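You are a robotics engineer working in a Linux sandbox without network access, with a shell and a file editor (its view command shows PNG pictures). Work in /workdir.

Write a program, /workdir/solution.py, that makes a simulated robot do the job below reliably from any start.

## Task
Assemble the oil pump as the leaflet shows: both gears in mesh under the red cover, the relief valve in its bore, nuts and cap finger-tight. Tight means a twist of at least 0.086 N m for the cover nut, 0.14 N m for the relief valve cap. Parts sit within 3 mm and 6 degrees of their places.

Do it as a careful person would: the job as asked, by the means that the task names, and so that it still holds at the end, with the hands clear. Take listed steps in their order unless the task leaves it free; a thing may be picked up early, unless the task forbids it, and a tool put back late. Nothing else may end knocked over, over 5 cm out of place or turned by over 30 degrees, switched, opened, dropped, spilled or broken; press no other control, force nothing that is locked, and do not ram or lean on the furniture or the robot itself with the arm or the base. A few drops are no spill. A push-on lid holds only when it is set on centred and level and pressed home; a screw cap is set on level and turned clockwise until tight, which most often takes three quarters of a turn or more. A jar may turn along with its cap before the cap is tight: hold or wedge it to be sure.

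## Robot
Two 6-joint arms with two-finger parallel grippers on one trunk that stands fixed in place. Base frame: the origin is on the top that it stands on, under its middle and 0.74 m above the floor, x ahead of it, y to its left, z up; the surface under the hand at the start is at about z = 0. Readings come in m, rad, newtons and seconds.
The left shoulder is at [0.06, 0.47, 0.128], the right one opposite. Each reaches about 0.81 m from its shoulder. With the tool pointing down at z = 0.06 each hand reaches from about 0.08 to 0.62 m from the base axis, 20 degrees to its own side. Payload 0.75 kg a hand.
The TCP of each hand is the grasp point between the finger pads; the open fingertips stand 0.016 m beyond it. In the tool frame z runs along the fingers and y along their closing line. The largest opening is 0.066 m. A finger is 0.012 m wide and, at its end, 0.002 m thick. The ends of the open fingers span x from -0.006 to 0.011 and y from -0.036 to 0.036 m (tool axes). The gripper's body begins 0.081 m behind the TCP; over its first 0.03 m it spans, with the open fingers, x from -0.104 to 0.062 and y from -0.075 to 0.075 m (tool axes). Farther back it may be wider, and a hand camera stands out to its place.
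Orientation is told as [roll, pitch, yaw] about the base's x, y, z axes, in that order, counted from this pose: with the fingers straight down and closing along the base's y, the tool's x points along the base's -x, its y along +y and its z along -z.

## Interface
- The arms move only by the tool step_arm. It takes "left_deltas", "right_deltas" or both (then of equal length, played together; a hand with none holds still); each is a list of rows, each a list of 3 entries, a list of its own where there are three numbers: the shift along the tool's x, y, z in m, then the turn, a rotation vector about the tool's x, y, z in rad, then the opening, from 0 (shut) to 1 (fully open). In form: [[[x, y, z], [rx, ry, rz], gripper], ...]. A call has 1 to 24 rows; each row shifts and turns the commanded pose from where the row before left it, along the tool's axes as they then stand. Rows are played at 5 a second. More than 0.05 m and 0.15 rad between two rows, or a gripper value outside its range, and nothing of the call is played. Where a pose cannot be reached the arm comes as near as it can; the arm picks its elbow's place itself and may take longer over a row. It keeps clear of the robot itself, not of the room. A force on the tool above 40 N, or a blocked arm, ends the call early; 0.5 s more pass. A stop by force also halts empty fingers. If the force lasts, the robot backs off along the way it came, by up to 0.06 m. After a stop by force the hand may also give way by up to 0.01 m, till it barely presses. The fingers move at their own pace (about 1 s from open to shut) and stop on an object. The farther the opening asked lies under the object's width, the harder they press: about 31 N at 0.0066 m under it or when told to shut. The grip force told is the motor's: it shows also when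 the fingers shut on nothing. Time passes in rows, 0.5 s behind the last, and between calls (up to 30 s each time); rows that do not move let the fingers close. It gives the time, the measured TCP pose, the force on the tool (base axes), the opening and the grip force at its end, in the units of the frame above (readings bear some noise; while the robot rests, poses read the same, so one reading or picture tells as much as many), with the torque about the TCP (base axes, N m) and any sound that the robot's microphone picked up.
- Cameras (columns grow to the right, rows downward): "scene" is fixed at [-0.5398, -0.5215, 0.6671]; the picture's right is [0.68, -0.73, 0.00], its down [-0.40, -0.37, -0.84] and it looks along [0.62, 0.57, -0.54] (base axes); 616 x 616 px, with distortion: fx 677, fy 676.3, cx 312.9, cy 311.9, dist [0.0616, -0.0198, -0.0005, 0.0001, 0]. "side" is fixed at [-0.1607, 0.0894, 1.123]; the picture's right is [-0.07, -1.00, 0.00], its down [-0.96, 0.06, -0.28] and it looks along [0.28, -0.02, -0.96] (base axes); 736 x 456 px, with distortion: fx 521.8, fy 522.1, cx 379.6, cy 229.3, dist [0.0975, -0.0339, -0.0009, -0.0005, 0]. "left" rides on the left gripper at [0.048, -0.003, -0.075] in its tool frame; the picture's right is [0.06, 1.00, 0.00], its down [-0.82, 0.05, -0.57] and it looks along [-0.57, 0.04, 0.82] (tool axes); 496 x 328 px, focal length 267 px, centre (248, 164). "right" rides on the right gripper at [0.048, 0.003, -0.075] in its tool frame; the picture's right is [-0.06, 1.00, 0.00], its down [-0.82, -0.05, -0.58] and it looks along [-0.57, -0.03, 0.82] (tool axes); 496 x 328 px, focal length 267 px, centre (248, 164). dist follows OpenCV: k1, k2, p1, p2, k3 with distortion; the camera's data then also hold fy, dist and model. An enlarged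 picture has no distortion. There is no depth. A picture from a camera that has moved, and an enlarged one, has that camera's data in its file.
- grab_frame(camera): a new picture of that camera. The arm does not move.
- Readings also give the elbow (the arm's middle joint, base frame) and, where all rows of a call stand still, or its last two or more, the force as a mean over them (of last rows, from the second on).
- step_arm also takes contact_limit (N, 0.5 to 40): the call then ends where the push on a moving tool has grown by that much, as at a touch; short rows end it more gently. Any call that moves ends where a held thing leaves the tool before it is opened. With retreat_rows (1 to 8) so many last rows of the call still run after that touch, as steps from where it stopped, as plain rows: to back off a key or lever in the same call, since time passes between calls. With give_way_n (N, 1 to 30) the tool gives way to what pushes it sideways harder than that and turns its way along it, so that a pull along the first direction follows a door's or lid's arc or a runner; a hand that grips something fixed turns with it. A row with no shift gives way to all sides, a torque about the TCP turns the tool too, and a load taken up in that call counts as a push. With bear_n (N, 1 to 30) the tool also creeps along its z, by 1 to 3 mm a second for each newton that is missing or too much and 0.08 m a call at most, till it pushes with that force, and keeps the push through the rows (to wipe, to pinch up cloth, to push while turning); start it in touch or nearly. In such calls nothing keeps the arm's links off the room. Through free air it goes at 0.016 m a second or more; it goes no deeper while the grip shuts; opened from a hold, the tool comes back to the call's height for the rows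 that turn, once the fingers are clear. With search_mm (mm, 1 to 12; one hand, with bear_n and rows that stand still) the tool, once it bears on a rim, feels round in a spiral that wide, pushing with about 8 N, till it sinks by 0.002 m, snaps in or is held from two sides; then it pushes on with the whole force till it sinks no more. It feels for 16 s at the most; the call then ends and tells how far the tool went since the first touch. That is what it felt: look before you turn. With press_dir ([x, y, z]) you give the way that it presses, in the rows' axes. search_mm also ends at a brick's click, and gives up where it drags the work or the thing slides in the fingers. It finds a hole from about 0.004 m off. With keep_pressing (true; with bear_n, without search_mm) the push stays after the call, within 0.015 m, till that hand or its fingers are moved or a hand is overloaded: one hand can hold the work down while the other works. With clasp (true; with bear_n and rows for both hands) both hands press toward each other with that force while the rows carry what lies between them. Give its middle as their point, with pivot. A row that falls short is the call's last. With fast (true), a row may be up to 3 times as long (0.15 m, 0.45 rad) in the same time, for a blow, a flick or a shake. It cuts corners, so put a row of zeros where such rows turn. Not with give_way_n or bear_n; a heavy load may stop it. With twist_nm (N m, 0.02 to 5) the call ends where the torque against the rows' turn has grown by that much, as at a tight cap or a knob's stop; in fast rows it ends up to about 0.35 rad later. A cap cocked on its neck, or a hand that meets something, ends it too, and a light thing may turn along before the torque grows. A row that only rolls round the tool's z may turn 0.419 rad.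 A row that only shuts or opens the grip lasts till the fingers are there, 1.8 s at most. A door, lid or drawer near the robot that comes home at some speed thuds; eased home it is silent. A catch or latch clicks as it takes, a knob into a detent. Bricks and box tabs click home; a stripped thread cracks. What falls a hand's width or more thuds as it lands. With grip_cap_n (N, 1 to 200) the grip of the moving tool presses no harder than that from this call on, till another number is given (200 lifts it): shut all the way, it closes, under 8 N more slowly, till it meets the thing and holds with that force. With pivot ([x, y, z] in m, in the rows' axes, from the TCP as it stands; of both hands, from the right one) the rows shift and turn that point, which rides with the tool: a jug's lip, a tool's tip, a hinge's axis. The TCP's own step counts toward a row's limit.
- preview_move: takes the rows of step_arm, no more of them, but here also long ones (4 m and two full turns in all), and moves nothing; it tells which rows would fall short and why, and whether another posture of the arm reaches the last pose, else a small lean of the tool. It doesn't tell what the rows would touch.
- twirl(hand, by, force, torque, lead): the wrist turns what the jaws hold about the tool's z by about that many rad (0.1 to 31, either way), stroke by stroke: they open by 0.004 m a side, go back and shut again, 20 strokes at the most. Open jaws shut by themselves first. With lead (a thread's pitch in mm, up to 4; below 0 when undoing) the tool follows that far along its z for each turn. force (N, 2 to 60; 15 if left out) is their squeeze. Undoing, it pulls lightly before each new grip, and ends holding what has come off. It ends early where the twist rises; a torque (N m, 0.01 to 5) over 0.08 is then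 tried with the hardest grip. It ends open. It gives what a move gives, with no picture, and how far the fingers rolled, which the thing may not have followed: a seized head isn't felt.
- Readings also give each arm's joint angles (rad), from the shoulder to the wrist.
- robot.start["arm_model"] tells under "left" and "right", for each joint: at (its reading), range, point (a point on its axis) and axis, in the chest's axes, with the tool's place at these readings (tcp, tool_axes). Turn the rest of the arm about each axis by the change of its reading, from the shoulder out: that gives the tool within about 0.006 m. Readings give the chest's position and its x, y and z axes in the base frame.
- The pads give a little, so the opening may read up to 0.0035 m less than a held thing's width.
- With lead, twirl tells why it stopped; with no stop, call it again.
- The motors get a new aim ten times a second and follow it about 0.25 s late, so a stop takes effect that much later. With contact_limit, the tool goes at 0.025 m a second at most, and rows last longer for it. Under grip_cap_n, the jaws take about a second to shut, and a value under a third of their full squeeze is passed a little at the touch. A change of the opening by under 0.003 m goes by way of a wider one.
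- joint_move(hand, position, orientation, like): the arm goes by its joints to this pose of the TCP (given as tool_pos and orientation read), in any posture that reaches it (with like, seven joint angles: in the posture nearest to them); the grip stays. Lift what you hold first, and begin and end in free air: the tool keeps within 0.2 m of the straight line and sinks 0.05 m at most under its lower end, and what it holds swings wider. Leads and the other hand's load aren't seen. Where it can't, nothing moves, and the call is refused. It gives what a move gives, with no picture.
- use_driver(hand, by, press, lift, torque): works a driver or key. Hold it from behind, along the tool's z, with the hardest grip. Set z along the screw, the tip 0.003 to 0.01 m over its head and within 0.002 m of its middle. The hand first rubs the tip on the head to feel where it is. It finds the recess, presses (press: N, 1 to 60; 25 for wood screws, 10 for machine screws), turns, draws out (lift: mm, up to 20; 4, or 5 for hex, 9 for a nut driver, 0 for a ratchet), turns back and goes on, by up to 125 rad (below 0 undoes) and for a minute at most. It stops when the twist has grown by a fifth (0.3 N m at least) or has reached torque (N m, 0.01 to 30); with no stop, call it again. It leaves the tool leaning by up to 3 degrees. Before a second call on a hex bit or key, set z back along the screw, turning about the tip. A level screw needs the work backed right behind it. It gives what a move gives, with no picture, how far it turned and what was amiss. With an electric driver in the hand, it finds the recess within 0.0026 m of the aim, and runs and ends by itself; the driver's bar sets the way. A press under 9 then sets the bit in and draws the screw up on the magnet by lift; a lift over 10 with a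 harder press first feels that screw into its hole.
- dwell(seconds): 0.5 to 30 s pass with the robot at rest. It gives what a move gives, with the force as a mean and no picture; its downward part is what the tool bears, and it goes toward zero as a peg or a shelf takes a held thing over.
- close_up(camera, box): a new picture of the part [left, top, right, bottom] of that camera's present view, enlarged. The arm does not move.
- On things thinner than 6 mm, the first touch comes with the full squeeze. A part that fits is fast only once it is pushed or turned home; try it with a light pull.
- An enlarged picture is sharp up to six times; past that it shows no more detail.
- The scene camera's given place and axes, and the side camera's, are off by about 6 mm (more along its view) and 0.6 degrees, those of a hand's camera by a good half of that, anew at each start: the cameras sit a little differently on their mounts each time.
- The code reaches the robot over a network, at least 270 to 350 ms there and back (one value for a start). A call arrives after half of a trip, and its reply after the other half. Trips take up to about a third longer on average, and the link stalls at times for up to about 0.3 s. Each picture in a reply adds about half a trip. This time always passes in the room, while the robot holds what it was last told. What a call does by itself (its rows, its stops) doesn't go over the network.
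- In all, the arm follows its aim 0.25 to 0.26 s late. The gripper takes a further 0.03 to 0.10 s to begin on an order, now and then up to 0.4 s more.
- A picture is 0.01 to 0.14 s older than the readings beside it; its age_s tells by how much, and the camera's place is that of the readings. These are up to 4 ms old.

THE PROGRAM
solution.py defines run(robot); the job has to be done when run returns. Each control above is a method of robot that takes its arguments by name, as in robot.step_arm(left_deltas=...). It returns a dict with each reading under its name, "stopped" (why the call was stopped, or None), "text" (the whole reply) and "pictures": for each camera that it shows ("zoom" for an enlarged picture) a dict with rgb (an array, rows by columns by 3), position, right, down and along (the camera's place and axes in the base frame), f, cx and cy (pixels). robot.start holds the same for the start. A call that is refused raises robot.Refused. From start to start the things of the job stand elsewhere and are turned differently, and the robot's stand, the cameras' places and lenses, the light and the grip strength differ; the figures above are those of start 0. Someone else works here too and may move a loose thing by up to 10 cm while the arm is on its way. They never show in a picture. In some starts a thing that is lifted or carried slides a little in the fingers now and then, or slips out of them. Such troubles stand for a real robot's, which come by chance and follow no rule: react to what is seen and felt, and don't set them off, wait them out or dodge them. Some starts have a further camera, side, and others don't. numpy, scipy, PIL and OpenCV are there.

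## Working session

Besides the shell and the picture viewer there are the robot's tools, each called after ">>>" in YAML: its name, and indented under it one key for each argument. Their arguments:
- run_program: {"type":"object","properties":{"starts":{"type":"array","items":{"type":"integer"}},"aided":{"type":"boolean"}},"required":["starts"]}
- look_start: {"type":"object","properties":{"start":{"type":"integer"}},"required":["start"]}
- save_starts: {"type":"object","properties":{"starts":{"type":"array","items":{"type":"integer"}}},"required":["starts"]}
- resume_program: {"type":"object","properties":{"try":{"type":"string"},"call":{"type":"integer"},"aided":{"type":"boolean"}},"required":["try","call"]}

Start 0 reads:
time_s: 0.0
left_tool_pos: [0.3957, 0.4705, 0.2042]
left_orientation: [-0.002, 0.01, -0.002]
left_ft_force: [-0.4, 0.6, -0.3]
left_torque: [-0.01, -0.03, 0.02]
left_finger_gap: 0.0659
left_grasp_force: 0.1
left_joint angles: [-0.002, -0.066, 0.0, 1.73, 0.002, 1.491, -0.005]
left_elbow: [0.0989, 0.47, 0.431]
right_tool_pos: [0.2967, -0.3978, 0.3194]
right_orientation: [-0.002, 0.009, 0.002]
right_ft_force: [1.0, 0.6, 0.4]
right_torque: [-0.01, 0.01, 0.01]
right_finger_gap: 0.0659
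right_grasp_force: 0.0
right_joint angles: [0.295, -0.319, 0.0, 1.595, 0.002, 1.876, 0.291]
right_elbow: [0.0241, -0.4811, 0.432]
chest position: [0.0001, 0.0001, 0.1279]
chest axes: [[1.0, 0.0, 0.0], [0.0, 1.0, 0.0], [0.0, 0.0, 1.0]]
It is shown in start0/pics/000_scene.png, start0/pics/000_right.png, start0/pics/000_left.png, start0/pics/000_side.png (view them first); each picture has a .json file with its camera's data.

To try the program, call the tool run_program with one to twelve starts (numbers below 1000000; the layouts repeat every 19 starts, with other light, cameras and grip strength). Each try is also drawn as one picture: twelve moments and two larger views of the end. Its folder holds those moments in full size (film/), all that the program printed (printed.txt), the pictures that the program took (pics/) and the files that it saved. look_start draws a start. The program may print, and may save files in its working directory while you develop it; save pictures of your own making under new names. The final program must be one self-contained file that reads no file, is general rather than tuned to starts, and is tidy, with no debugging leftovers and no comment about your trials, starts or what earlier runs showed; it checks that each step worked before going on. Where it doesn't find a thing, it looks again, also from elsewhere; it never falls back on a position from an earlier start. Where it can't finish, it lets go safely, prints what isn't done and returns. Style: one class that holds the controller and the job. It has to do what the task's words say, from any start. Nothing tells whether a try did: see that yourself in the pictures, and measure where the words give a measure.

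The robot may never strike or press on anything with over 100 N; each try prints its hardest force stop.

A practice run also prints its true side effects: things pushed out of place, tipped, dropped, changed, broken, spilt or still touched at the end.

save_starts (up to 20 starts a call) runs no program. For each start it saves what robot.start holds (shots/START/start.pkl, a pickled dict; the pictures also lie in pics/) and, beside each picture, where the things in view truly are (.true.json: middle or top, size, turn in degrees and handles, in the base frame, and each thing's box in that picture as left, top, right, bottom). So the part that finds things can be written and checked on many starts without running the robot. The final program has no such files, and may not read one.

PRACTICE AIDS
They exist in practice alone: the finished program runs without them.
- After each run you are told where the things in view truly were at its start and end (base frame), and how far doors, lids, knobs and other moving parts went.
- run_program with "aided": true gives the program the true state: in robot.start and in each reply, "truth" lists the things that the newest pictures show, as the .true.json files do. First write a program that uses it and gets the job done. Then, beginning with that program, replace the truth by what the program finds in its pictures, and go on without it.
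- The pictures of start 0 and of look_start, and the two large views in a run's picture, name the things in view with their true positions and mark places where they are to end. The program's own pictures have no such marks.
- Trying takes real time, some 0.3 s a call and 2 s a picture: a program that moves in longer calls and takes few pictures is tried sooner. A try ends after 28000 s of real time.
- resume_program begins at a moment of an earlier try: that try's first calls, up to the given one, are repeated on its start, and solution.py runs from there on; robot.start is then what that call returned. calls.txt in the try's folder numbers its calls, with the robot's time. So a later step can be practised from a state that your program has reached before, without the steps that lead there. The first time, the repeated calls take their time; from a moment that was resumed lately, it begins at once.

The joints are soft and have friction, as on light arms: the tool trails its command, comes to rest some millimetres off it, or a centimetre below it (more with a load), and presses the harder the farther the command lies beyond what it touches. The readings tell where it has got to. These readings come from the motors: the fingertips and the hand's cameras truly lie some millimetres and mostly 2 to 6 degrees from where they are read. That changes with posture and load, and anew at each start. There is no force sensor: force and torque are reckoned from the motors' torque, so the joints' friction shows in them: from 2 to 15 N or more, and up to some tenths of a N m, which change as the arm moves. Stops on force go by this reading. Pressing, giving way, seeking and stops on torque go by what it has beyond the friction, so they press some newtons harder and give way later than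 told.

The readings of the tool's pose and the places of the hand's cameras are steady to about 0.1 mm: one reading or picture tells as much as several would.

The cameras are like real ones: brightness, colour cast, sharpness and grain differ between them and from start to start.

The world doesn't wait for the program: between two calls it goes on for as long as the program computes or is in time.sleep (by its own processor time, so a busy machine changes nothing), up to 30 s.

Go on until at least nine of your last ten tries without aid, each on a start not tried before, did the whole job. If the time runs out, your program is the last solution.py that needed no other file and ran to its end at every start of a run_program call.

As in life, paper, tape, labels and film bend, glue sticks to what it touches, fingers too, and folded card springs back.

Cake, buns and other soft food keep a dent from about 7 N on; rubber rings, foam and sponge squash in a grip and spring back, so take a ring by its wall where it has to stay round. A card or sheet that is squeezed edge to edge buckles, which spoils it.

```bash
cd /workdir; ls -laR . | head -50; cat start0/pics/*.json; nproc; free -g; python3 -c "import cv2, scipy, numpy; print(cv2.__version__, scipy.__version__, numpy.__version__)"; pip list 2>/dev/null
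```

```text
.:
total 16
drwxr-xr-x  4 agent agent 4096 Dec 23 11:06 .
drwxr-xr-x 22 root  root  4096 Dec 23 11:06 ..
drwxr-xr-x  2 agent agent 4096 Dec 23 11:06 pics
drwxr-xr-x  3 agent agent 4096 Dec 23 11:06 start0

./pics:
total 8
drwxr-xr-x 2 agent agent 4096 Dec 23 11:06 .
drwxr-xr-x 4 agent agent 4096 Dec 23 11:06 ..

./start0:
total 12
drwxr-xr-x 3 agent agent 4096 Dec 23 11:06 .
drwxr-xr-x 4 agent agent 4096 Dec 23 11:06 ..
drwxr-xr-x 2 agent agent 4096 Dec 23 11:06 pics

./start0/pics:
total 1312
drwxr-xr-x 2 agent agent   4096 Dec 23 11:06 .
drwxr-xr-x 3 agent agent   4096 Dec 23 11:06 ..
-rw-r--r-- 1 agent agent    197 Jan  1  1970 000_left.json
-rw-r--r-- 1 agent agent 181457 Jan  1  1970 000_left.png
-rw-r--r-- 1 agent agent    201 Jan  1  1970 000_right.json
-rw-r--r-- 1 agent agent 217517 Jan  1  1970 000_right.png
-rw-r--r-- 1 agent agent    279 Jan  1  1970 000_scene.json
-rw-r--r-- 1 agent agent 456710 Jan  1  1970 000_scene.png
-rw-r--r-- 1 agent agent    278 Jan  1  1970 000_side.json
-rw-r--r-- 1 agent agent 454128 Jan  1  1970 000_side.png
{"position": [0.3491, 0.4675, 0.279], "right": [-0.0579, 0.9983, -0.0009], "down": [0.8228, 0.0482, 0.5663], "along": [0.5654, 0.032, -0.8241], "f": 267.1, "cx": 248.0, "cy": 164.0, "age_s": 0.028}{"position": [0.2492, -0.3955, 0.3936], "right": [0.0579, 0.9983, -0.0017], "down": [0.8215, -0.0467, 0.5683], "along": [0.5673, -0.0343, -0.8228], "f": 267.1, "cx": 248.0, "cy": 164.0, "age_s": 0.041}{"position": [-0.5398, -0.5215, 0.6671], "right": [0.6798, -0.7334, 0.0], "down": [-0.3985, -0.3694, -0.8395], "along": [0.6157, 0.5707, -0.5434], "f": 677.0, "cx": 312.9, "cy": 311.9, "fy": 676.3, "dist": [0.0616, -0.0198, -0.0005, 0.0001, 0], "model": "radial", "age_s": 0.075}{"position": [-0.1607, 0.0894, 1.123], "right":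 [-0.0666, -0.9978, 0.0], "down": [-0.9571, 0.0639, -0.2826], "along": [0.282, -0.0188, -0.9592], "f": 521.8, "cx": 379.6, "cy": 229.3, "fy": 522.1, "dist": [0.0975, -0.0339, -0.0009, -0.0005, 0], "model": "radial", "age_s": 0.115}2
               total        used        free      shared  buff/cache   available
Mem:               3           0           3           0           0           3
Swap:              0           0           0
4.12.0 1.16.1 2.3.5
```

View /workdir/start0/pics/000_scene.png

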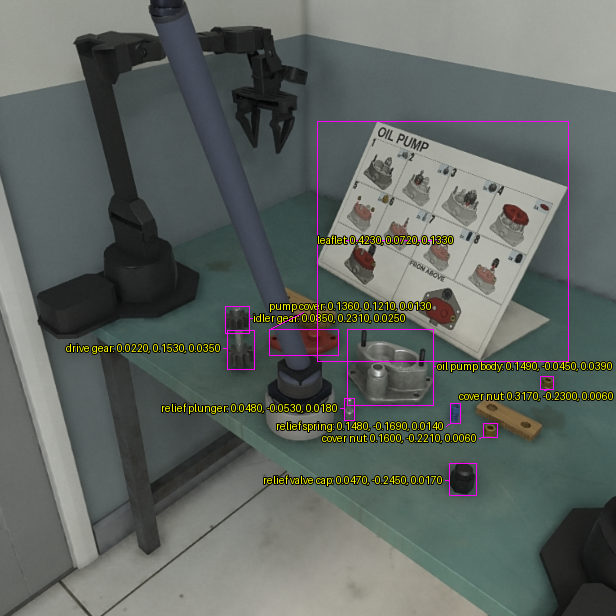

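View /workdir/start0/pics/000_right.png

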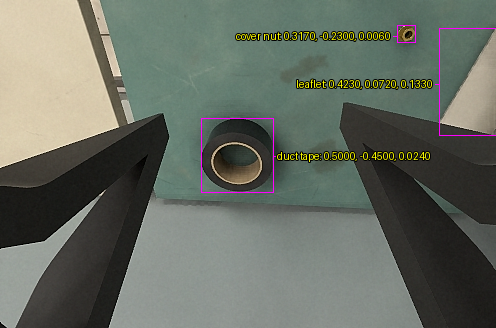

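View /workdir/start0/pics/000_left.png

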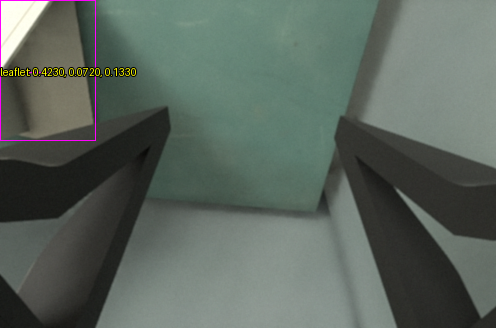

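View /workdir/start0/pics/000_side.png

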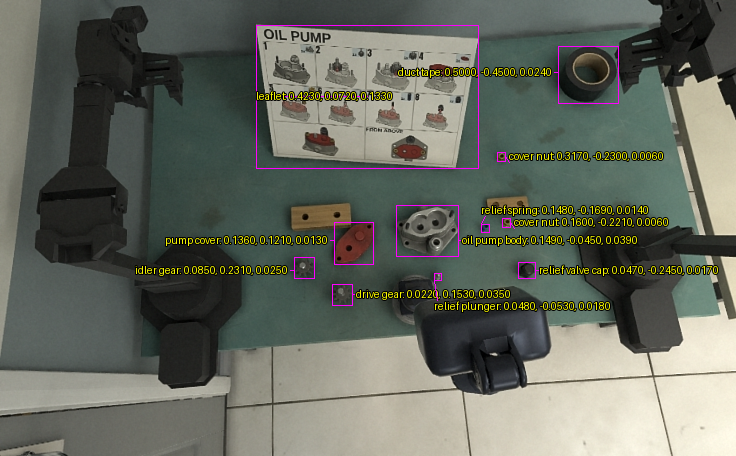

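>>> save_starts:
  starts: [0,1,2,3,4,5,6,7,8,9,10,11,12,13,14,15,16,17,18,19]

```text
shots/0: start.pkl, pics/000_scene.true.json, pics/000_right.true.json, pics/000_left.true.json, pics/000_side.true.json
shots/1: start.pkl, pics/000_scene.true.json, pics/000_right.true.json, pics/000_left.true.json, pics/000_side.true.json
shots/2: start.pkl, pics/000_scene.true.json, pics/000_right.true.json, pics/000_left.true.json, pics/000_side.true.json
shots/3: start.pkl, pics/000_scene.true.json, pics/000_right.true.json, pics/000_left.true.json, pics/000_side.true.json
shots/4: start.pkl, pics/000_scene.true.json, pics/000_right.true.json, pics/000_left.true.json, pics/000_side.true.json
shots/5: start.pkl, pics/000_scene.true.json, pics/000_right.true.json, pics/000_left.true.json, pics/000_side.true.json
shots/6: start.pkl, pics/000_scene.true.json, pics/000_right.true.json, pics/000_left.true.json, pics/000_side.true.json
shots/7: start.pkl, pics/000_scene.true.json, pics/000_right.true.json, pics/000_left.true.json, pics/000_side.true.json
shots/8: start.pkl, pics/000_scene.true.json, pics/000_right.true.json, pics/000_left.true.json, pics/000_side.true.json
shots/9: start.pkl, pics/000_scene.true.json, pics/000_right.true.json, pics/000_left.true.json, pics/000_side.true.json
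shots/10: start.pkl, pics/000_scene.true.json, pics/000_right.true.json, pics/000_left.true.json, pics/000_side.true.json
shots/11: start.pkl, pics/000_scene.true.json, pics/000_right.true.json, pics/000_left.true.json, pics/000_side.true.json
shots/12: start.pkl, pics/000_scene.true.json, pics/000_right.true.json, pics/000_left.true.json, pics/000_side.true.json
shots/13: start.pkl, pics/000_scene.true.json, pics/000_right.true.json, pics/000_left.true.json, pics/000_side.true.json
shots/14: start.pkl, pics/000_scene.true.json, pics/000_right.true.json, pics/000_left.true.json, pics/000_side.true.json
shots/15: start.pkl, pics/000_scene.true.json, pics/000_right.true.json, pics/000_left.true.json, pics/000_side.true.json
shots/16: start.pkl, pics/000_scene.true.json, pics/000_right.true.json, pics/000_left.true.json, pics/000_side.true.json
shots/17: start.pkl, pics/000_scene.true.json, pics/000_right.true.json, pics/000_left.true.json, pics/000_side.true.json
shots/18: start.pkl, pics/000_scene.true.json, pics/000_right.true.json, pics/000_left.true.json, pics/000_side.true.json
shots/19: start.pkl, pics/000_scene.true.json, pics/000_right.true.json, pics/000_left.true.json, pics/000_side.true.json
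```

```bash
cd /workdir; ls shots/0 shots/0/pics; cat shots/0/pics/000_side.true.json; echo; python3 -c "
import pickle
s=pickle.load(open('shots/0/start.pkl','rb'))
for k,v in s.items():
    if k=='pictures':
        for c,p in v.items(): print(c,{a:(b if a!='rgb' else b.shape) for a,b in p.items()})
    else: print(k,':',v)
"
```

```text
shots/0:
pics
start.pkl

shots/0/pics:
000_left.json
000_left.png
000_left.true.json
000_right.json
000_right.png
000_right.true.json
000_scene.json
000_scene.png
000_scene.true.json
000_side.json
000_side.png
000_side.true.json
{"time_s": 0.0, "things": [{"name": "oil pump body", "centre": [0.149, -0.045, 0.039], "size": [0.128, 0.107, 0.077], "yaw": 102.0, "tilt": 0, "foot_top_z": [0.0, 0.077], "box": [396, 205, 458, 256]}, {"name": "drive gear", "centre": [0.022, 0.153, 0.035], "size": [0.041, 0.04, 0.07], "yaw": -53.0, "tilt": 0, "foot_top_z": [0.0, 0.07], "box": [332, 284, 352, 305]}, {"name": "idler gear", "centre": [0.085, 0.231, 0.025], "size": [0.041, 0.04, 0.05], "yaw": 46.0, "tilt": 0, "foot_top_z": [0.0, 0.05], "box": [294, 257, 314, 278]}, {"name": "pump cover", "centre": [0.136, 0.121, 0.013], "size": [0.116, 0.056, 0.026], "yaw": -46.0, "tilt": 0, "foot_top_z": [0.0, 0.026], "box": [334, 222, 373, 264]}, {"name": "relief plunger", "centre": [0.048, -0.053, 0.018], "size": [0.014, 0.014, 0.036], "yaw": 72.0, "tilt": 0, "foot_top_z": [0.0, 0.036], "box": [434, 273, 441, 280]}, {"name": "relief spring", "centre": [0.148, -0.169, 0.014], "size": [0.012, 0.012, 0.028], "yaw": 110.0, "tilt": 0, "foot_top_z": [0.0, 0.028], "box": [481, 224, 489, 232]}, {"name": "cover nut", "centre": [0.16, -0.221, 0.006], "size": [0.019, 0.019, 0.011], "yaw": 169.0, "tilt": 0, "foot_top_z": [0.0, 0.011], "box": [502, 218, 510, 227]}, {"name":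 "cover nut", "centre": [0.317, -0.23, 0.006], "size": [0.019, 0.019, 0.011], "yaw": -13.0, "tilt": 0, "foot_top_z": [0.0, 0.011], "box": [497, 152, 505, 161]}, {"name": "relief valve cap", "centre": [0.047, -0.245, 0.017], "size": [0.031, 0.027, 0.034], "yaw": 1.0, "tilt": 0, "foot_top_z": [0.0, 0.034], "box": [518, 262, 535, 278]}, {"name": "duct tape", "centre": [0.5, -0.45, 0.024], "size": [0.115, 0.115, 0.048], "yaw": -78.0, "tilt": 0, "foot_top_z": [0.0, 0.048], "box": [558, 46, 618, 103]}, {"name": "leaflet", "centre": [0.423, 0.072, 0.133], "size": [0.42, 0.193, 0.265], "yaw": -98.0, "tilt": 0, "foot_top_z": [0.0, 0.265], "box": [256, 25, 478, 168]}]}
stopped : None
text : time_s: 0.0
left_tool_pos: [0.3957, 0.4705, 0.2042]
left_orientation: [-0.002, 0.01, -0.002]
left_ft_force: [-0.4, 0.6, -0.3]
left_torque: [-0.01, -0.03, 0.02]
left_finger_gap: 0.0659
left_grasp_force: 0.1
left_joint angles: [-0.002, -0.066, 0.0, 1.73, 0.002, 1.491, -0.005]
left_elbow: [0.0989, 0.47, 0.431]
right_tool_pos: [0.2967, -0.3978, 0.3194]
right_orientation: [-0.002, 0.009, 0.002]
right_ft_force: [1.0, 0.6, 0.4]
right_torque: [-0.01, 0.01, 0.01]
right_finger_gap: 0.0659
right_grasp_force: 0.0
right_joint angles: [0.295, -0.319, 0.0, 1.595, 0.002, 1.876, 0.291]
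right_elbow: [0.0241, -0.4811, 0.432]
chest position: [0.0001, 0.0001, 0.1279]
chest axes: [[1.0, 0.0, 0.0], [0.0, 1.0, 0.0], [0.0, 0.0, 1.0]]
time_s : 0.0
left_tool_pos : [0.3957, 0.4705, 0.2042]
left_orientation : [-0.002, 0.01, -0.002]
left_ft_force : [-0.4, 0.6, -0.3]
left_torque : [-0.01, -0.03, 0.02]
left_finger_gap : 0.0659
left_grasp_force : 0.1
left_joint angles : [-0.002, -0.066, 0.0, 1.73, 0.002, 1.491, -0.005]
left_elbow : [0.0989, 0.47, 0.431]
right_tool_pos : [0.2967, -0.3978, 0.3194]
right_orientation : [-0.002, 0.009, 0.002]
right_ft_force : [1.0, 0.6, 0.4]
right_torque : [-0.01, 0.01, 0.01]
right_finger_gap : 0.0659
right_grasp_force : 0.0
right_joint angles : [0.295, -0.319, 0.0, 1.595, 0.002, 1.876, 0.291]
right_elbow : [0.0241, -0.4811, 0.432]
chest position : [0.0001, 0.0001, 0.1279]
chest axes : [[1.0, 0.0, 0.0], [0.0, 1.0, 0.0], [0.0, 0.0, 1.0]]
scene {'position': array([-0.5398, -0.5215,  0.6671]), 'right': array([ 0.6798, -0.7334,  0.    ]), 'down': array([-0.3985, -0.3694, -0.8395]), 'along': array([ 0.6157,  0.5707, -0.5434]), 'f': 677.0, 'cx': 312.9, 'cy': 311.9, 'fy': 676.3, 'dist': array([ 0.0616, -0.0198, -0.0005,  0.0001,  0.    ]), 'model': 'radial', 'age_s': 0.075, 'rgb': (616, 616, 3)}
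right {'position': array([ 0.2492, -0.3955,  0.3936]), 'right': array([ 0.0579,  0.9983, -0.0017]), 'down': array([ 0.8215, -0.0467,  0.5683]), 'along': array([ 0.5673, -0.0343, -0.8228]), 'f': 267.1, 'cx': 248.0, 'cy': 164.0, 'age_s': 0.041, 'rgb': (328, 496, 3)}
left {'position': array([0.3491, 0.4675, 0.279 ]), 'right': array([-5.790e-02,  9.983e-01, -9.000e-04]), 'down': array([0.8228, 0.0482, 0.5663]), 'along': array([ 0.5654,  0.032 , -0.8241]), 'f': 267.1, 'cx': 248.0, 'cy': 164.0, 'age_s': 0.028, 'rgb': (328, 496, 3)}
side {'position': array([-0.1607,  0.0894,  1.123 ]), 'right': array([-0.0666, -0.9978,  0.    ]), 'down': array([-0.9571,  0.0639, -0.2826]), 'along': array([ 0.282 , -0.0188, -0.9592]), 'f': 521.8, 'cx': 379.6, 'cy': 229.3, 'fy': 522.1, 'dist': array([ 0.0975, -0.0339, -0.0009, -0.0005,  0.    ]), 'model': 'radial', 'age_s': 0.115, 'rgb': (456, 736, 3)}
arm_model : {'left': {'at': [-0.00244, -0.0672, 0.0, 1.72945, 0.00122, 1.49069, -0.00436], 'range': [[-3.05433, 3.05433], [-1.81514, 1.22173], [0.0, 0.0], [0.03491, 3.10669], [-3.05433, 3.05433], [-1.8326, 2.19911], [-3.05433, 3.05433]], 'point': [[0.06, 0.47, -0.048], [0.06, 0.47, 0.0], [0.06, 0.47, 0.0], [0.0993, 0.4701, 0.3034], [0.2985, 0.4706, 0.2851], [0.398, 0.4708, 0.2759], [0.3968, 0.4707, 0.1712]], 'axis': [[0.0, 0.0, -1.0], [-0.0024, 1.0, 0.0], [0.0, 0.0, 0.0], [-0.0024, 1.0, 0.0], [-0.9958, -0.0024, 0.0914], [-0.0025, 1.0, -0.0012], [0.0114, 0.0012, 0.9999]], 'slides': [False, False, False, False, False, False, False], 'tcp': [0.3958, 0.4706, 0.0762], 'tool_axes': [[-0.9999, 0.0012, 0.0106], [0.0011, 1.0, -0.0012], [-0.0106, -0.0012, -0.9999]]}, 'right': {'at': [0.29479, -0.31922, 0.0, 1.59436, 0.00175, 1.87553, 0.29217], 'range': [[-3.05433, 3.05433], [-1.81514, 1.22173], [0.0, 0.0], [0.03491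, 3.10669], [-3.05433, 3.05433], [-1.8326, 2.19911], [-3.05433, 3.05433]], 'point': [[0.06, -0.47, -0.048], [0.06, -0.47, 0.0], [0.06, -0.47, 0.0], [0.024, -0.4809, 0.3036], [0.2071, -0.4254, 0.3618], [0.2986, -0.3976, 0.391], [0.2976, -0.3977, 0.2862]], 'axis': [[0.0, 0.0, 1.0], [-0.2905, 0.9569, 0.0], [0.0, 0.0, 0.0], [-0.2905, 0.9569, 0.0], [0.9154, 0.2778, 0.2914], [-0.2909, 0.9567, 0.0017], [-0.0091, -0.001, -1.0]], 'slides': [False, False, False, False, False, False, False], 'tcp': [0.2968, -0.3978, 0.1913], 'tool_axes': [[-1.0, -0.0023, 0.0084], [-0.0023, 1.0, -0.001], [-0.0083, -0.001, -1.0]]}}
```

```bash
cd /workdir; python3 -c "
import pickle,json,glob,numpy as np
for i in range(20):
    s=pickle.load(open(f'shots/{i}/start.pkl','rb'))
    th={}
    for f in glob.glob(f'shots/{i}/pics/*.true.json'):
        for t in json.load(open(f))['things']:
            th[(t['name'],tuple(t['centre']))]=t
    print('==',i,list(s['pictures']),s['left_tool_pos'],s['right_tool_pos'],s['chest position'], s['arm_model']['left']['point'][1], s['arm_model']['right']['point'][1])
    for c in ('scene','side'):
        if c in s['pictures']: print('   ',c,s['pictures'][c]['position'],s['pictures'][c]['along'],s['pictures'][c]['f'],s['pictures'][c]['rgb'].shape)
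    print('   ',s['pictures']['left']['f'],s['pictures']['left']['rgb'].shape)
    for k in sorted(th): t=th[k]; print('    ',t['name'],t['centre'],t['size'],t['yaw'],t['tilt'])
" > layouts.txt; head -150 layouts.txt
```

```text
== 0 ['scene', 'right', 'left', 'side'] [0.3957, 0.4705, 0.2042] [0.2967, -0.3978, 0.3194] [0.0001, 0.0001, 0.1279] [0.06, 0.47, 0.0] [0.06, -0.47, 0.0]
    scene [-0.5398 -0.5215  0.6671] [ 0.6157  0.5707 -0.5434] 677.0 (616, 616, 3)
    side [-0.1607  0.0894  1.123 ] [ 0.282  -0.0188 -0.9592] 521.8 (456, 736, 3)
    267.1 (328, 496, 3)
     cover nut [0.16, -0.221, 0.006] [0.019, 0.019, 0.011] 169.0 0
     cover nut [0.317, -0.23, 0.006] [0.019, 0.019, 0.011] -13.0 0
     drive gear [0.022, 0.153, 0.035] [0.041, 0.04, 0.07] -53.0 0
     duct tape [0.5, -0.45, 0.024] [0.115, 0.115, 0.048] -78.0 0
     idler gear [0.085, 0.231, 0.025] [0.041, 0.04, 0.05] 46.0 0
     leaflet [0.423, 0.072, 0.133] [0.42, 0.193, 0.265] -98.0 0
     oil pump body [0.149, -0.045, 0.039] [0.128, 0.107, 0.077] 102.0 0
     pump cover [0.136, 0.121, 0.013] [0.116, 0.056, 0.026] -46.0 0
     relief plunger [0.048, -0.053, 0.018] [0.014, 0.014, 0.036] 72.0 0
     relief spring [0.148, -0.169, 0.014] [0.012, 0.012, 0.028] 110.0 0
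     relief valve cap [0.047, -0.245, 0.017] [0.031, 0.027, 0.034] 1.0 0
== 1 ['scene', 'right', 'left', 'side'] [0.3973, 0.4699, 0.283] [0.3196, -0.3753, 0.2883] [-0.0001, -0.0001, 0.128] [0.06, 0.47, 0.0] [0.06, -0.47, 0.0]
    scene [-0.3953 -0.7623  0.3898] [ 0.6342  0.7206 -0.2802] 658.1 (616, 616, 3)
    side [-0.0074  0.0795  1.1513] [ 0.1127 -0.0061 -0.9936] 519.7 (456, 736, 3)
    267.1 (328, 496, 3)
     cover nut [0.231, -0.192, 0.006] [0.019, 0.019, 0.011] 90.0 0
     cover nut [0.27, -0.044, 0.006] [0.019, 0.019, 0.011] -165.0 0
     drive gear [0.123, 0.179, 0.035] [0.041, 0.04, 0.07] 133.0 0
     duct tape [0.5, -0.35, 0.024] [0.115, 0.115, 0.048] -78.0 0
     idler gear [0.328, 0.267, 0.025] [0.041, 0.04, 0.05] 109.0 0
     leaflet [0.416, -0.002, 0.133] [0.42, 0.193, 0.265] -96.0 0
     oil pump body [0.045, -0.3, 0.039] [0.128, 0.107, 0.077] -169.0 0
     pump cover [0.147, 0.014, 0.013] [0.116, 0.056, 0.026] -90.0 0
     relief plunger [0.233, -0.04, 0.018] [0.014, 0.014, 0.036] 51.0 0
     relief spring [0.171, -0.253, 0.014] [0.012, 0.012, 0.028] 118.0 0
     relief valve cap [0.111, -0.117, 0.017] [0.031, 0.027, 0.034] -32.0 0
== 2 ['scene', 'right', 'left', 'side'] [0.2897, 0.0134, 0.2228] [0.3421, -0.2408, 0.2708] [0.0, -0.0002, 0.128] [0.06, 0.47, 0.0] [0.06, -0.47, 0.0]
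    scene [-0.549  -0.8472  0.9262] [ 0.5265  0.6014 -0.6009] 823.1 (616, 616, 3)
    side [-0.2079 -0.1703  1.0352] [ 0.2984  0.0657 -0.9522] 601.2 (456, 736, 3)
    267.1 (328, 496, 3)
     cover nut [0.05, -0.102, 0.006] [0.019, 0.019, 0.011] 62.0 0
     cover nut [0.067, -0.255, 0.006] [0.019, 0.019, 0.011] -72.0 0
     drive gear [0.118, -0.195, 0.035] [0.041, 0.04, 0.07] -60.0 0
     duct tape [0.5, -0.45, 0.024] [0.115, 0.115, 0.048] -78.0 0
     idler gear [0.182, 0.279, 0.025] [0.041, 0.04, 0.05] -37.0 0
     leaflet [0.44, -0.085, 0.133] [0.42, 0.193, 0.265] -92.0 0
     oil pump body [0.203, -0.011, 0.039] [0.128, 0.107, 0.077] 114.0 0
     pump cover [0.092, 0.167, 0.013] [0.116, 0.056, 0.026] -32.0 0
     relief plunger [0.318, -0.403, 0.018] [0.014, 0.014, 0.036] -127.0 0
     relief spring [0.215, -0.137, 0.014] [0.012, 0.012, 0.028] 153.0 0
     relief valve cap [0.274, -0.123, 0.017] [0.031, 0.027, 0.034] -3.0 0
== 3 ['scene', 'right', 'left', 'side'] [0.3509, 0.0504, 0.2234] [0.3327, -0.2541, 0.2666] [-0.0, 0.0, 0.1281] [0.06, 0.47, 0.0] [0.06, -0.47, 0.0]
    scene [0.0754 0.5767 0.93  ] [ 0.0282 -0.55   -0.8347] 561.0 (616, 616, 3)
    side [-0.1514 -0.112   1.0728] [ 0.2351  0.1015 -0.9667] 443.1 (456, 736, 3)
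    267.1 (328, 496, 3)
     cover nut [0.119, -0.362, 0.006] [0.019, 0.019, 0.011] 52.0 0
     cover nut [0.39, -0.204, 0.006] [0.019, 0.019, 0.011] 2.0 0
     drive gear [0.085, -0.016, 0.035] [0.041, 0.04, 0.07] 67.0 0
     duct tape [0.5, -0.35, 0.024] [0.115, 0.115, 0.048] -78.0 0
     idler gear [0.236, 0.399, 0.025] [0.041, 0.04, 0.05] 71.0 0
     leaflet [0.447, 0.059, 0.133] [0.42, 0.193, 0.265] -80.0 0
     oil pump body [0.094, -0.198, 0.039] [0.128, 0.107, 0.077] 147.0 0
     pump cover [0.129, 0.204, 0.013] [0.116, 0.056, 0.026] 170.0 0
     relief plunger [0.272, -0.032, 0.018] [0.014, 0.014, 0.036] 49.0 0
     relief spring [0.143, -0.085, 0.014] [0.012, 0.012, 0.028] -3.0 0
     relief valve cap [0.235, 0.025, 0.017] [0.031, 0.027, 0.034] -41.0 0
== 4 ['scene', 'right', 'left', 'side'] [0.2904, -0.0035, 0.2234] [0.3212, -0.2681, 0.2668] [-0.0, 0.0, 0.128] [0.06, 0.47, 0.0] [0.06, -0.47, 0.0]
    scene [-0.4534 -0.5119  0.645 ] [ 0.6434  0.5523 -0.5302] 618.7 (616, 616, 3)
    side [-0.1335  0.0789  1.0679] [ 0.2142  0.0015 -0.9768] 496.9 (456, 736, 3)
    267.1 (328, 496, 3)
     cover nut [0.006, -0.136, 0.006] [0.019, 0.019, 0.011] 123.0 0
     cover nut [0.214, -0.011, 0.006] [0.019, 0.019, 0.011] 26.0 0
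     drive gear [0.159, 0.113, 0.035] [0.041, 0.04, 0.07] 33.0 0
     duct tape [0.5, -0.35, 0.024] [0.115, 0.115, 0.048] -78.0 0
     idler gear [0.297, 0.398, 0.025] [0.041, 0.04, 0.05] -116.0 0
     leaflet [0.435, 0.082, 0.133] [0.42, 0.193, 0.265] -108.0 0
     oil pump body [0.152, -0.289, 0.039] [0.128, 0.107, 0.077] -172.0 0
     pump cover [0.053, 0.256, 0.013] [0.116, 0.056, 0.026] 173.0 0
     relief plunger [0.112, 0.061, 0.018] [0.014, 0.014, 0.036] -175.0 0
     relief spring [0.302, -0.248, 0.014] [0.012, 0.012, 0.028] -60.0 0
     relief valve cap [0.13, -0.073, 0.017] [0.031, 0.027, 0.034] 128.0 0
== 5 ['scene', 'right', 'left', 'side'] [0.3393, 0.1031, 0.2249] [0.351, -0.2279, 0.2258] [0.0, 0.0, 0.1278] [0.06, 0.47, 0.0] [0.06, -0.47, 0.0]
    scene [-0.245  -0.6701  0.6354] [ 0.2924  0.7527 -0.5898] 658.0 (616, 616, 3)
    side [-0.0635 -0.1258  1.0216] [ 0.1612  0.1574 -0.9743] 452.8 (456, 736, 3)
    267.1 (328, 496, 3)
     cover nut [0.068, -0.33, 0.006] [0.019, 0.019, 0.011] 70.0 0
     cover nut [0.225, -0.075, 0.006] [0.019, 0.019, 0.011] 115.0 0
     drive gear [0.188, 0.178, 0.035] [0.041, 0.04, 0.07] -6.0 0
     duct tape [0.5, -0.35, 0.024] [0.115, 0.115, 0.048] -78.0 0
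     idler gear [0.003, 0.226, 0.025] [0.041, 0.04, 0.05] 106.0 0
     leaflet [0.436, 0.095, 0.133] [0.42, 0.193, 0.265] -89.0 0
     oil pump body [0.181, 0.042, 0.039] [0.128, 0.107, 0.077] -132.0 0
     pump cover [0.101, 0.254, 0.013] [0.116, 0.056, 0.026] 74.0 0
     relief plunger [0.118, -0.206, 0.018] [0.014, 0.014, 0.036] 131.0 0
     relief spring [0.033, -0.115, 0.014] [0.012, 0.012, 0.028] 91.0 0
     relief valve cap [0.126, -0.101, 0.017] [0.031, 0.027, 0.034] 77.0 0
== 6 ['scene', 'right', 'left', 'side'] [0.3957, 0.4709, 0.2041] [0.3096, -0.4124, 0.355] [0.0001, -0.0, 0.128] [0.06, 0.47, 0.0] [0.06, -0.47, 0.0]
    scene [-0.3605 -0.8947  1.1063] [ 0.4274  0.5729 -0.6994] 823.1 (616, 616, 3)
    side [-0.0558  0.0107  1.1848] [ 0.159  -0.0279 -0.9869] 527.1 (456, 736, 3)
    267.1 (328, 496, 3)
     cover nut [0.021, -0.313, 0.006] [0.019, 0.019, 0.011] 177.0 0
     cover nut [0.109, -0.21, 0.006] [0.019, 0.019, 0.011] 121.0 0
     drive gear [0.087, 0.053, 0.035] [0.041, 0.04, 0.07] -175.0 0
     duct tape [0.5, -0.45, 0.024] [0.115, 0.115, 0.048] -78.0 0
     idler gear [0.219, 0.064, 0.025] [0.041, 0.04, 0.05] -129.0 0
     oil pump body [0.133, -0.113, 0.039] [0.128, 0.107, 0.077] 90.0 0
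     pump cover [0.097, 0.268, 0.013] [0.116, 0.056, 0.026] -115.0 0
     relief plunger [0.212, -0.437, 0.018] [0.014, 0.014, 0.036] 139.0 0
     relief spring [0.105, -0.251, 0.014] [0.012, 0.012, 0.028] 21.0 0
     relief valve cap [0.231, -0.026, 0.017] [0.031, 0.027, 0.034] -76.0 0
== 7 ['scene', 'right', 'left', 'side'] [0.322, 0.148, 0.225] [0.3249, -0.1411, 0.2247] [-0.0001, -0.0, 0.128] [0.06, 0.47, 0.0] [0.06, -0.47, 0.0]
    scene [-0.2132 -0.3695  0.8724] [ 0.4039  0.455  -0.7936] 631.1 (616, 616, 3)
    side [-0.285   0.0202  1.3253] [ 0.3217 -0.0074 -0.9468] 601.2 (456, 736, 3)
    267.1 (328, 496, 3)
     cover nut [0.142, -0.159, 0.006] [0.019, 0.019, 0.011] -72.0 0
     cover nut [0.183, -0.017, 0.006] [0.019, 0.019, 0.011] 153.0 0
     drive gear [0.103, -0.03, 0.035] [0.041, 0.04, 0.07] -17.0 0
     duct tape [0.5, -0.35, 0.024] [0.115, 0.115, 0.048] -78.0 0
     idler gear [0.249, 0.239, 0.025] [0.041, 0.04, 0.05] 165.0 0
     leaflet [0.432, 0.009, 0.133] [0.42, 0.193, 0.265] -93.0 0
     oil pump body [0.124, 0.108, 0.039] [0.128, 0.107, 0.077] -84.0 0
     pump cover [0.046, 0.316, 0.013] [0.116, 0.056, 0.026] -1.0 0
     relief plunger [0.32, -0.282, 0.018] [0.014, 0.014, 0.036] -134.0 0
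     relief spring [0.297, 0.083, 0.014] [0.012, 0.012, 0.028] 173.0 0
     relief valve cap [0.233, -0.088, 0.017] [0.031, 0.027, 0.034] -20.0 0
== 8 ['scene', 'right', 'left', 'side'] [0.3265, 0.1385, 0.2256] [0.325, -0.1414, 0.2247] [0.0001, 0.0002, 0.1277] [0.06, 0.47, 0.0] [0.06, -0.47, 0.0]
    scene [-0.1442  0.4679  0.8314] [ 0.3606 -0.482  -0.7985] 684.6 (616, 616, 3)
    side [ 0.508  -0.063   0.9998] [-0.3548  0.0503 -0.9336] 541.1 (456, 736, 3)
    267.1 (328, 496, 3)
     cover nut [0.198, 0.348, 0.006] [0.019, 0.019, 0.011] 70.0 0
     cover nut [0.247, 0.09, 0.006] [0.019, 0.019, 0.011] -126.0 0
     drive gear [0.031, -0.327, 0.028] [0.041, 0.04, 0.07] -179.0 46
     idler gear [0.161, -0.123, 0.025] [0.041, 0.04, 0.05] -94.0 0
     oil pump body [0.133, -0.013, 0.039] [0.128, 0.107, 0.077] -176.0 0
     pump cover [0.203, -0.274, 0.013] [0.116, 0.056, 0.026] 35.0 0
     relief plunger [0.025, -0.104, 0.018] [0.014, 0.014, 0.036] -116.0 0
     relief spring [0.104, 0.257, 0.014] [0.012, 0.012, 0.028] 96.0 0
     relief valve cap [0.114, 0.121, 0.017] [0.031, 0.027, 0.034] -137.0 0
== 9 ['scene', 'right', 'left', 'side'] [0.3957, 0.4694, 0.2048] [0.2676, -0.3659, 0.3265] [-0.0, -0.0001, 0.128] [0.06, 0.47, 0.0] [0.06, -0.47, 0.0]
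    scene [-0.3318 -0.5682  0.7758] [ 0.4529  0.5785 -0.6784] 720.6 (616, 616, 3)
    side [-0.1786 -0.0377  1.0997] [ 0.3192 -0.0255 -0.9474] 500.4 (456, 736, 3)
    267.1 (328, 496, 3)
     cover nut [0.217, -0.024, 0.006] [0.019, 0.019, 0.011] 146.0 0
     cover nut [0.228, -0.092, 0.006] [0.019, 0.019, 0.011] -35.0 0
     drive gear [0.25, 0.159, 0.035] [0.041, 0.04, 0.07] -86.0 0
     duct tape [0.5, -0.35, 0.024] [0.115, 0.115, 0.048] -78.0 0
     idler gear [0.14, 0.105, 0.025] [0.041, 0.04, 0.05] -156.0 0
     oil pump body [0.052, -0.165, 0.039] [0.128, 0.107, 0.077] 16.0 0
     pump cover [0.139, 0.334, 0.013] [0.116, 0.056, 0.026] 96.0 0
     relief plunger [0.163, -0.27, 0.018] [0.014, 0.014, 0.036] -125.0 0
     relief spring [0.026, -0.307, 0.014] [0.012, 0.012, 0.028] -66.0 0
     relief valve cap [0.158, -0.051, 0.017] [0.031, 0.027, 0.034] -8.0 0
== 10 ['scene', 'right', 'left', 'side'] [0.2897, 0.0094, 0.2232] [0.3917, -0.4392, 0.249] [-0.0, -0.0001, 0.128] [0.06, 0.47, 0.0] [0.06, -0.47, 0.0]
    scene [-0.2018 -0.6672  0.8412] [ 0.4172  0.5836 -0.6967] 541.8 (616, 616, 3)
    side [ 0.271  -0.331   1.0697] [-0.1795  0.2743 -0.9447] 601.2 (456, 736, 3)
    267.1 (328, 496, 3)
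```

```bash
cd /workdir; mkdir -p tmp; python3 -c "
import pickle,numpy as np,cv2
for cam in ('scene','side'):
  for part in range(2):
    ims=[]
    for i in range(part*10,part*10+10):
        s=pickle.load(open(f'shots/{i}/start.pkl','rb'))
        im=s['pictures'][cam]['rgb'][:,:,::-1] if cam in s['pictures'] else np.zeros((456,736,3),np.uint8)
        im=cv2.resize(im,(500,500) if cam=='scene' else (660,410))
        cv2.putText(im,str(i),(10,30),0,1,(0,255,255),2)
        ims.append(im)
    n=4 if cam=='scene' else 3
    while len(ims)%n: ims.append(ims[0]*0)
    cv2.imwrite(f'tmp/{cam}{part}.jpg',np.vstack([np.hstack(ims[j:j+n]) for j in range(0,len(ims),n)]))
"
```

```text
(no output)
```

```bash
cd /workdir; tail -n +151 layouts.txt | grep -v duct | sed 's/\[0\.0[0-9]*, 0\.0[0-9]*, 0\.0[0-9]*\] \(-\?[0-9.]* [0-9]*\)$/\1/'
```

```text
     cover nut [0.052, -0.096, 0.006] 31.0 0
     cover nut [0.157, -0.234, 0.006] -33.0 0
     drive gear [0.111, 0.313, 0.02] 88.0 90
     idler gear [0.313, 0.318, 0.025] 16.0 0
     leaflet [0.382, -0.086, 0.133] [0.42, 0.193, 0.265] -89.0 0
     oil pump body [0.172, 0.052, 0.039] [0.128, 0.107, 0.077] -84.0 0
     pump cover [0.079, 0.215, 0.013] [0.116, 0.056, 0.026] 165.0 0
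     relief plunger [0.028, -0.277, 0.018] -177.0 0
     relief spring [0.207, -0.072, 0.014] -75.0 0
     relief valve cap [0.109, -0.349, 0.017] 127.0 0
== 11 ['scene', 'right', 'left', 'side'] [0.396, 0.4697, 0.2041] [0.3148, -0.3863, 0.3265] [-0.0002, 0.0001, 0.1282] [0.06, 0.47, 0.0] [0.06, -0.47, 0.0]
    scene [-0.3896 -0.4319  0.8202] [ 0.6042  0.3963 -0.6913] 542.1 (616, 616, 3)
    side [-0.0504  0.1996  1.1046] [ 0.1959 -0.0613 -0.9787] 601.2 (456, 736, 3)
    267.1 (328, 496, 3)
     cover nut [0.096, -0.2, 0.006] 173.0 0
     cover nut [0.172, -0.228, 0.006] 131.0 0
     drive gear [0.279, 0.298, 0.035] 143.0 0
     idler gear [0.203, 0.023, 0.025] 164.0 0
     leaflet [0.444, -0.047, 0.133] [0.42, 0.193, 0.265] -104.0 0
     oil pump body [0.203, -0.097, 0.039] [0.128, 0.107, 0.077] -161.0 0
     pump cover [0.04, 0.247, 0.013] [0.116, 0.056, 0.026] 92.0 0
     relief plunger [0.107, 0.082, 0.018] -33.0 0
     relief spring [0.174, -0.326, 0.014] 67.0 0
     relief valve cap [0.016, -0.151, 0.017] 121.0 0
== 12 ['scene', 'right', 'left', 'side'] [0.3177, 0.1572, 0.2665] [0.325, -0.1393, 0.2251] [-0.0002, 0.0001, 0.128] [0.06, 0.47, 0.0] [0.06, -0.47, 0.0]
    scene [-0.1868 -0.3871  0.8871] [ 0.2751  0.4151 -0.8672] 654.9 (616, 616, 3)
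    side [-0.113   0.2334  1.04  ] [ 0.1492 -0.2571 -0.9548] 593.9 (456, 736, 3)
    267.1 (328, 496, 3)
     cover nut [-0.003, -0.216, 0.006] -84.0 0
     cover nut [0.099, -0.126, 0.006] 53.0 0
     drive gear [0.279, 0.379, 0.035] -128.0 0
     idler gear [0.101, 0.198, 0.025] -76.0 0
     leaflet [0.455, 0.107, 0.133] [0.42, 0.193, 0.265] -91.0 0
     oil pump body [0.193, 0.005, 0.039] [0.128, 0.107, 0.077] 12.0 0
     pump cover [0.101, 0.289, 0.013] [0.116, 0.056, 0.026] 7.0 0
     relief plunger [0.258, 0.131, 0.018] -104.0 0
     relief spring [0.041, -0.094, 0.014] 72.0 0
     relief valve cap [0.275, -0.154, 0.017] -123.0 0
== 13 ['scene', 'right', 'left', 'side'] [0.3959, 0.4709, 0.2467] [0.3384, -0.4212, 0.251] [-0.0001, 0.0001, 0.128] [0.06, 0.47, 0.0] [0.06, -0.47, 0.0]
    scene [-0.1937 -0.4731  0.9527] [ 0.3454  0.4606 -0.8176] 578.8 (616, 616, 3)
    side [-0.1297  0.2373  1.0967] [ 0.3408 -0.1497 -0.9281] 527.8 (456, 736, 3)
    267.1 (328, 496, 3)
     cover nut [0.004, -0.285, 0.006] 52.0 0
     cover nut [0.265, -0.236, 0.006] 64.0 0
     drive gear [0.074, -0.065, 0.035] 68.0 0
     idler gear [0.267, 0.253, 0.025] -91.0 0
     leaflet [0.431, -0.05, 0.133] [0.42, 0.193, 0.265] -94.0 0
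     oil pump body [0.224, -0.1, 0.039] [0.128, 0.107, 0.077] 79.0 0
     pump cover [0.032, 0.268, 0.013] [0.116, 0.056, 0.026] -39.0 0
     relief plunger [0.105, -0.329, 0.018] 62.0 0
     relief spring [0.214, -0.339, 0.014] -39.0 0
     relief valve cap [0.111, -0.194, 0.017] -174.0 0
== 14 ['scene', 'right', 'left', 'side'] [0.3966, 0.4694, 0.2864] [0.2714, -0.4058, 0.2916] [-0.0002, 0.0001, 0.1279] [0.06, 0.47, 0.0] [0.06, -0.47, 0.0]
    scene [-0.328  -0.5066  0.8246] [ 0.5555  0.4538 -0.6968] 600.6 (616, 616, 3)
    side [-0.1488  0.0491  1.1012] [ 0.3176 -0.0164 -0.9481] 595.3 (456, 736, 3)
    267.1 (328, 496, 3)
     cover nut [0.021, -0.124, 0.006] -176.0 0
     cover nut [0.17, -0.35, 0.006] -70.0 0
     drive gear [0.149, 0.016, 0.035] 153.0 0
     idler gear [0.252, 0.035, 0.025] 119.0 0
     oil pump body [0.144, -0.109, 0.039] [0.128, 0.107, 0.077] -71.0 0
     pump cover [0.013, 0.268, 0.013] [0.116, 0.056, 0.026] -47.0 0
     relief plunger [0.249, -0.228, 0.018] 92.0 0
     relief spring [0.047, -0.32, 0.014] 60.0 0
     relief valve cap [0.153, -0.276, 0.017] 54.0 0
== 15 ['scene', 'right', 'left', 'side'] [0.2752, 0.2238, 0.301] [0.2901, -0.0028, 0.2225] [-0.0, -0.0, 0.1282] [0.06, 0.47, 0.0] [0.06, -0.47, 0.0]
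    scene [-0.2667 -0.6836  1.0711] [ 0.3192  0.5829 -0.7472] 823.1 (616, 616, 3)
    side [-0.047  -0.1008  1.0216] [ 0.1806  0.1678 -0.9691] 542.1 (456, 736, 3)
    267.1 (328, 496, 3)
     cover nut [0.04, -0.093, 0.006] -117.0 0
     cover nut [0.108, -0.008, 0.006] -121.0 0
     drive gear [0.102, 0.312, 0.02] 98.0 90
     idler gear [0.273, 0.376, 0.025] 24.0 0
     leaflet [0.445, 0.03, 0.133] [0.42, 0.193, 0.265] -87.0 0
     oil pump body [0.139, 0.136, 0.039] [0.128, 0.107, 0.077] -126.0 0
     pump cover [0.014, 0.3, 0.013] [0.116, 0.056, 0.026] 97.0 0
     relief plunger [0.172, -0.053, 0.018] 124.0 0
     relief spring [-0.005, -0.179, 0.014] 25.0 0
     relief valve cap [0.066, -0.267, 0.017] -18.0 0
== 16 ['scene', 'right', 'left', 'side'] [0.3405, 0.0992, 0.2574] [0.358, -0.2157, 0.2259] [0.0002, -0.0001, 0.1281] [0.06, 0.47, 0.0] [0.06, -0.47, 0.0]
    scene [-0.261   0.4616  0.652 ] [ 0.4814 -0.6194 -0.6202] 697.3 (616, 616, 3)
    side [ 0.3425 -0.0589  1.0366] [-0.084  -0.0619 -0.9945] 426.1 (456, 736, 3)
    267.1 (328, 496, 3)
     cover nut [0.115, 0.102, 0.006] -16.0 0
     cover nut [0.174, 0.275, 0.006] -115.0 0
     drive gear [0.028, -0.13, 0.035] -3.0 0
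     idler gear [0.22, -0.378, 0.025] 162.0 0
     oil pump body [0.147, -0.063, 0.039] [0.128, 0.107, 0.077] 174.0 0
     pump cover [0.217, -0.2, 0.013] [0.116, 0.056, 0.026] 15.0 0
     relief plunger [0.289, 0.049, 0.018] 157.0 0
     relief spring [0.019, 0.075, 0.014] 88.0 0
     relief valve cap [0.168, 0.148, 0.017] 9.0 0
== 17 ['scene', 'right', 'left', 'side'] [0.3955, 0.4698, 0.2044] [0.3664, -0.4684, 0.322] [-0.0, 0.0001, 0.1279] [0.06, 0.47, 0.0] [0.06, -0.47, 0.0]
    scene [-0.4116 -0.3933  0.9057] [ 0.5464  0.4206 -0.7242] 603.5 (616, 616, 3)
    side [0.4777 0.0425 1.1105] [-0.3888 -0.0536 -0.9198] 601.2 (456, 736, 3)
    267.1 (328, 496, 3)
     cover nut [0.201, -0.408, 0.006] 93.0 0
     cover nut [0.234, -0.239, 0.006] -1.0 0
     drive gear [0.098, 0.16, 0.018] -96.0 112
     idler gear [0.157, 0.283, 0.025] 51.0 0
     oil pump body [0.121, -0.161, 0.039] [0.128, 0.107, 0.077] 156.0 0
     pump cover [0.048, 0.21, 0.013] [0.116, 0.056, 0.026] -116.0 0
     relief plunger [0.202, -0.018, 0.018] 38.0 0
     relief spring [0.081, 0.051, 0.014] -156.0 0
     relief valve cap [0.213, -0.305, 0.017] -87.0 0
== 18 ['scene', 'right', 'left', 'side'] [0.3414, 0.0971, 0.2458] [0.3518, -0.227, 0.2256] [0.0, 0.0, 0.1282] [0.06, 0.47, 0.0] [0.06, -0.47, 0.0]
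    scene [-0.2426 -0.5314  0.7572] [ 0.4457  0.5485 -0.7074] 693.5 (616, 616, 3)
    side [-0.3109 -0.1396  1.3289] [ 0.3336  0.1519 -0.9304] 601.2 (456, 736, 3)
    267.1 (328, 496, 3)
     cover nut [0.089, -0.251, 0.006] 167.0 0
     cover nut [0.241, -0.292, 0.006] 48.0 0
     drive gear [0.107, -0.017, 0.035] 92.0 0
     idler gear [0.221, 0.411, 0.025] -96.0 0
     leaflet [0.416, 0.158, 0.133] [0.42, 0.193, 0.265] -90.0 0
     oil pump body [0.236, 0.107, 0.039] [0.128, 0.107, 0.077] 83.0 0
     pump cover [0.049, 0.327, 0.013] [0.116, 0.056, 0.026] 33.0 0
     relief plunger [0.135, -0.1, 0.018] 71.0 0
     relief spring [-0.001, -0.163, 0.014] 48.0 0
     relief valve cap [0.116, -0.341, 0.017] 83.0 0
== 19 ['scene', 'right', 'left', 'side'] [0.3964, 0.4708, 0.2547] [0.2657, -0.3613, 0.2608] [-0.0, 0.0001, 0.128] [0.06, 0.47, 0.0] [0.06, -0.47, 0.0]
    scene [-0.8045 -0.8693  0.4288] [ 0.6872  0.6949 -0.2118] 823.1 (616, 616, 3)
    side [ 0.3122 -0.2488  1.0765] [-0.2049  0.2847 -0.9364] 478.6 (456, 736, 3)
    267.1 (328, 496, 3)
     cover nut [0.16, -0.221, 0.006] 169.0 0
     cover nut [0.317, -0.23, 0.006] -13.0 0
     drive gear [0.022, 0.153, 0.035] -53.0 0
     idler gear [0.085, 0.231, 0.025] 46.0 0
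     leaflet [0.423, 0.072, 0.133] [0.42, 0.193, 0.265] -98.0 0
     oil pump body [0.149, -0.045, 0.039] [0.128, 0.107, 0.077] 102.0 0
     pump cover [0.136, 0.121, 0.013] [0.116, 0.056, 0.026] -46.0 0
     relief plunger [0.048, -0.053, 0.018] 72.0 0
     relief spring [0.148, -0.169, 0.014] 110.0 0
     relief valve cap [0.047, -0.245, 0.017] 1.0 0
```

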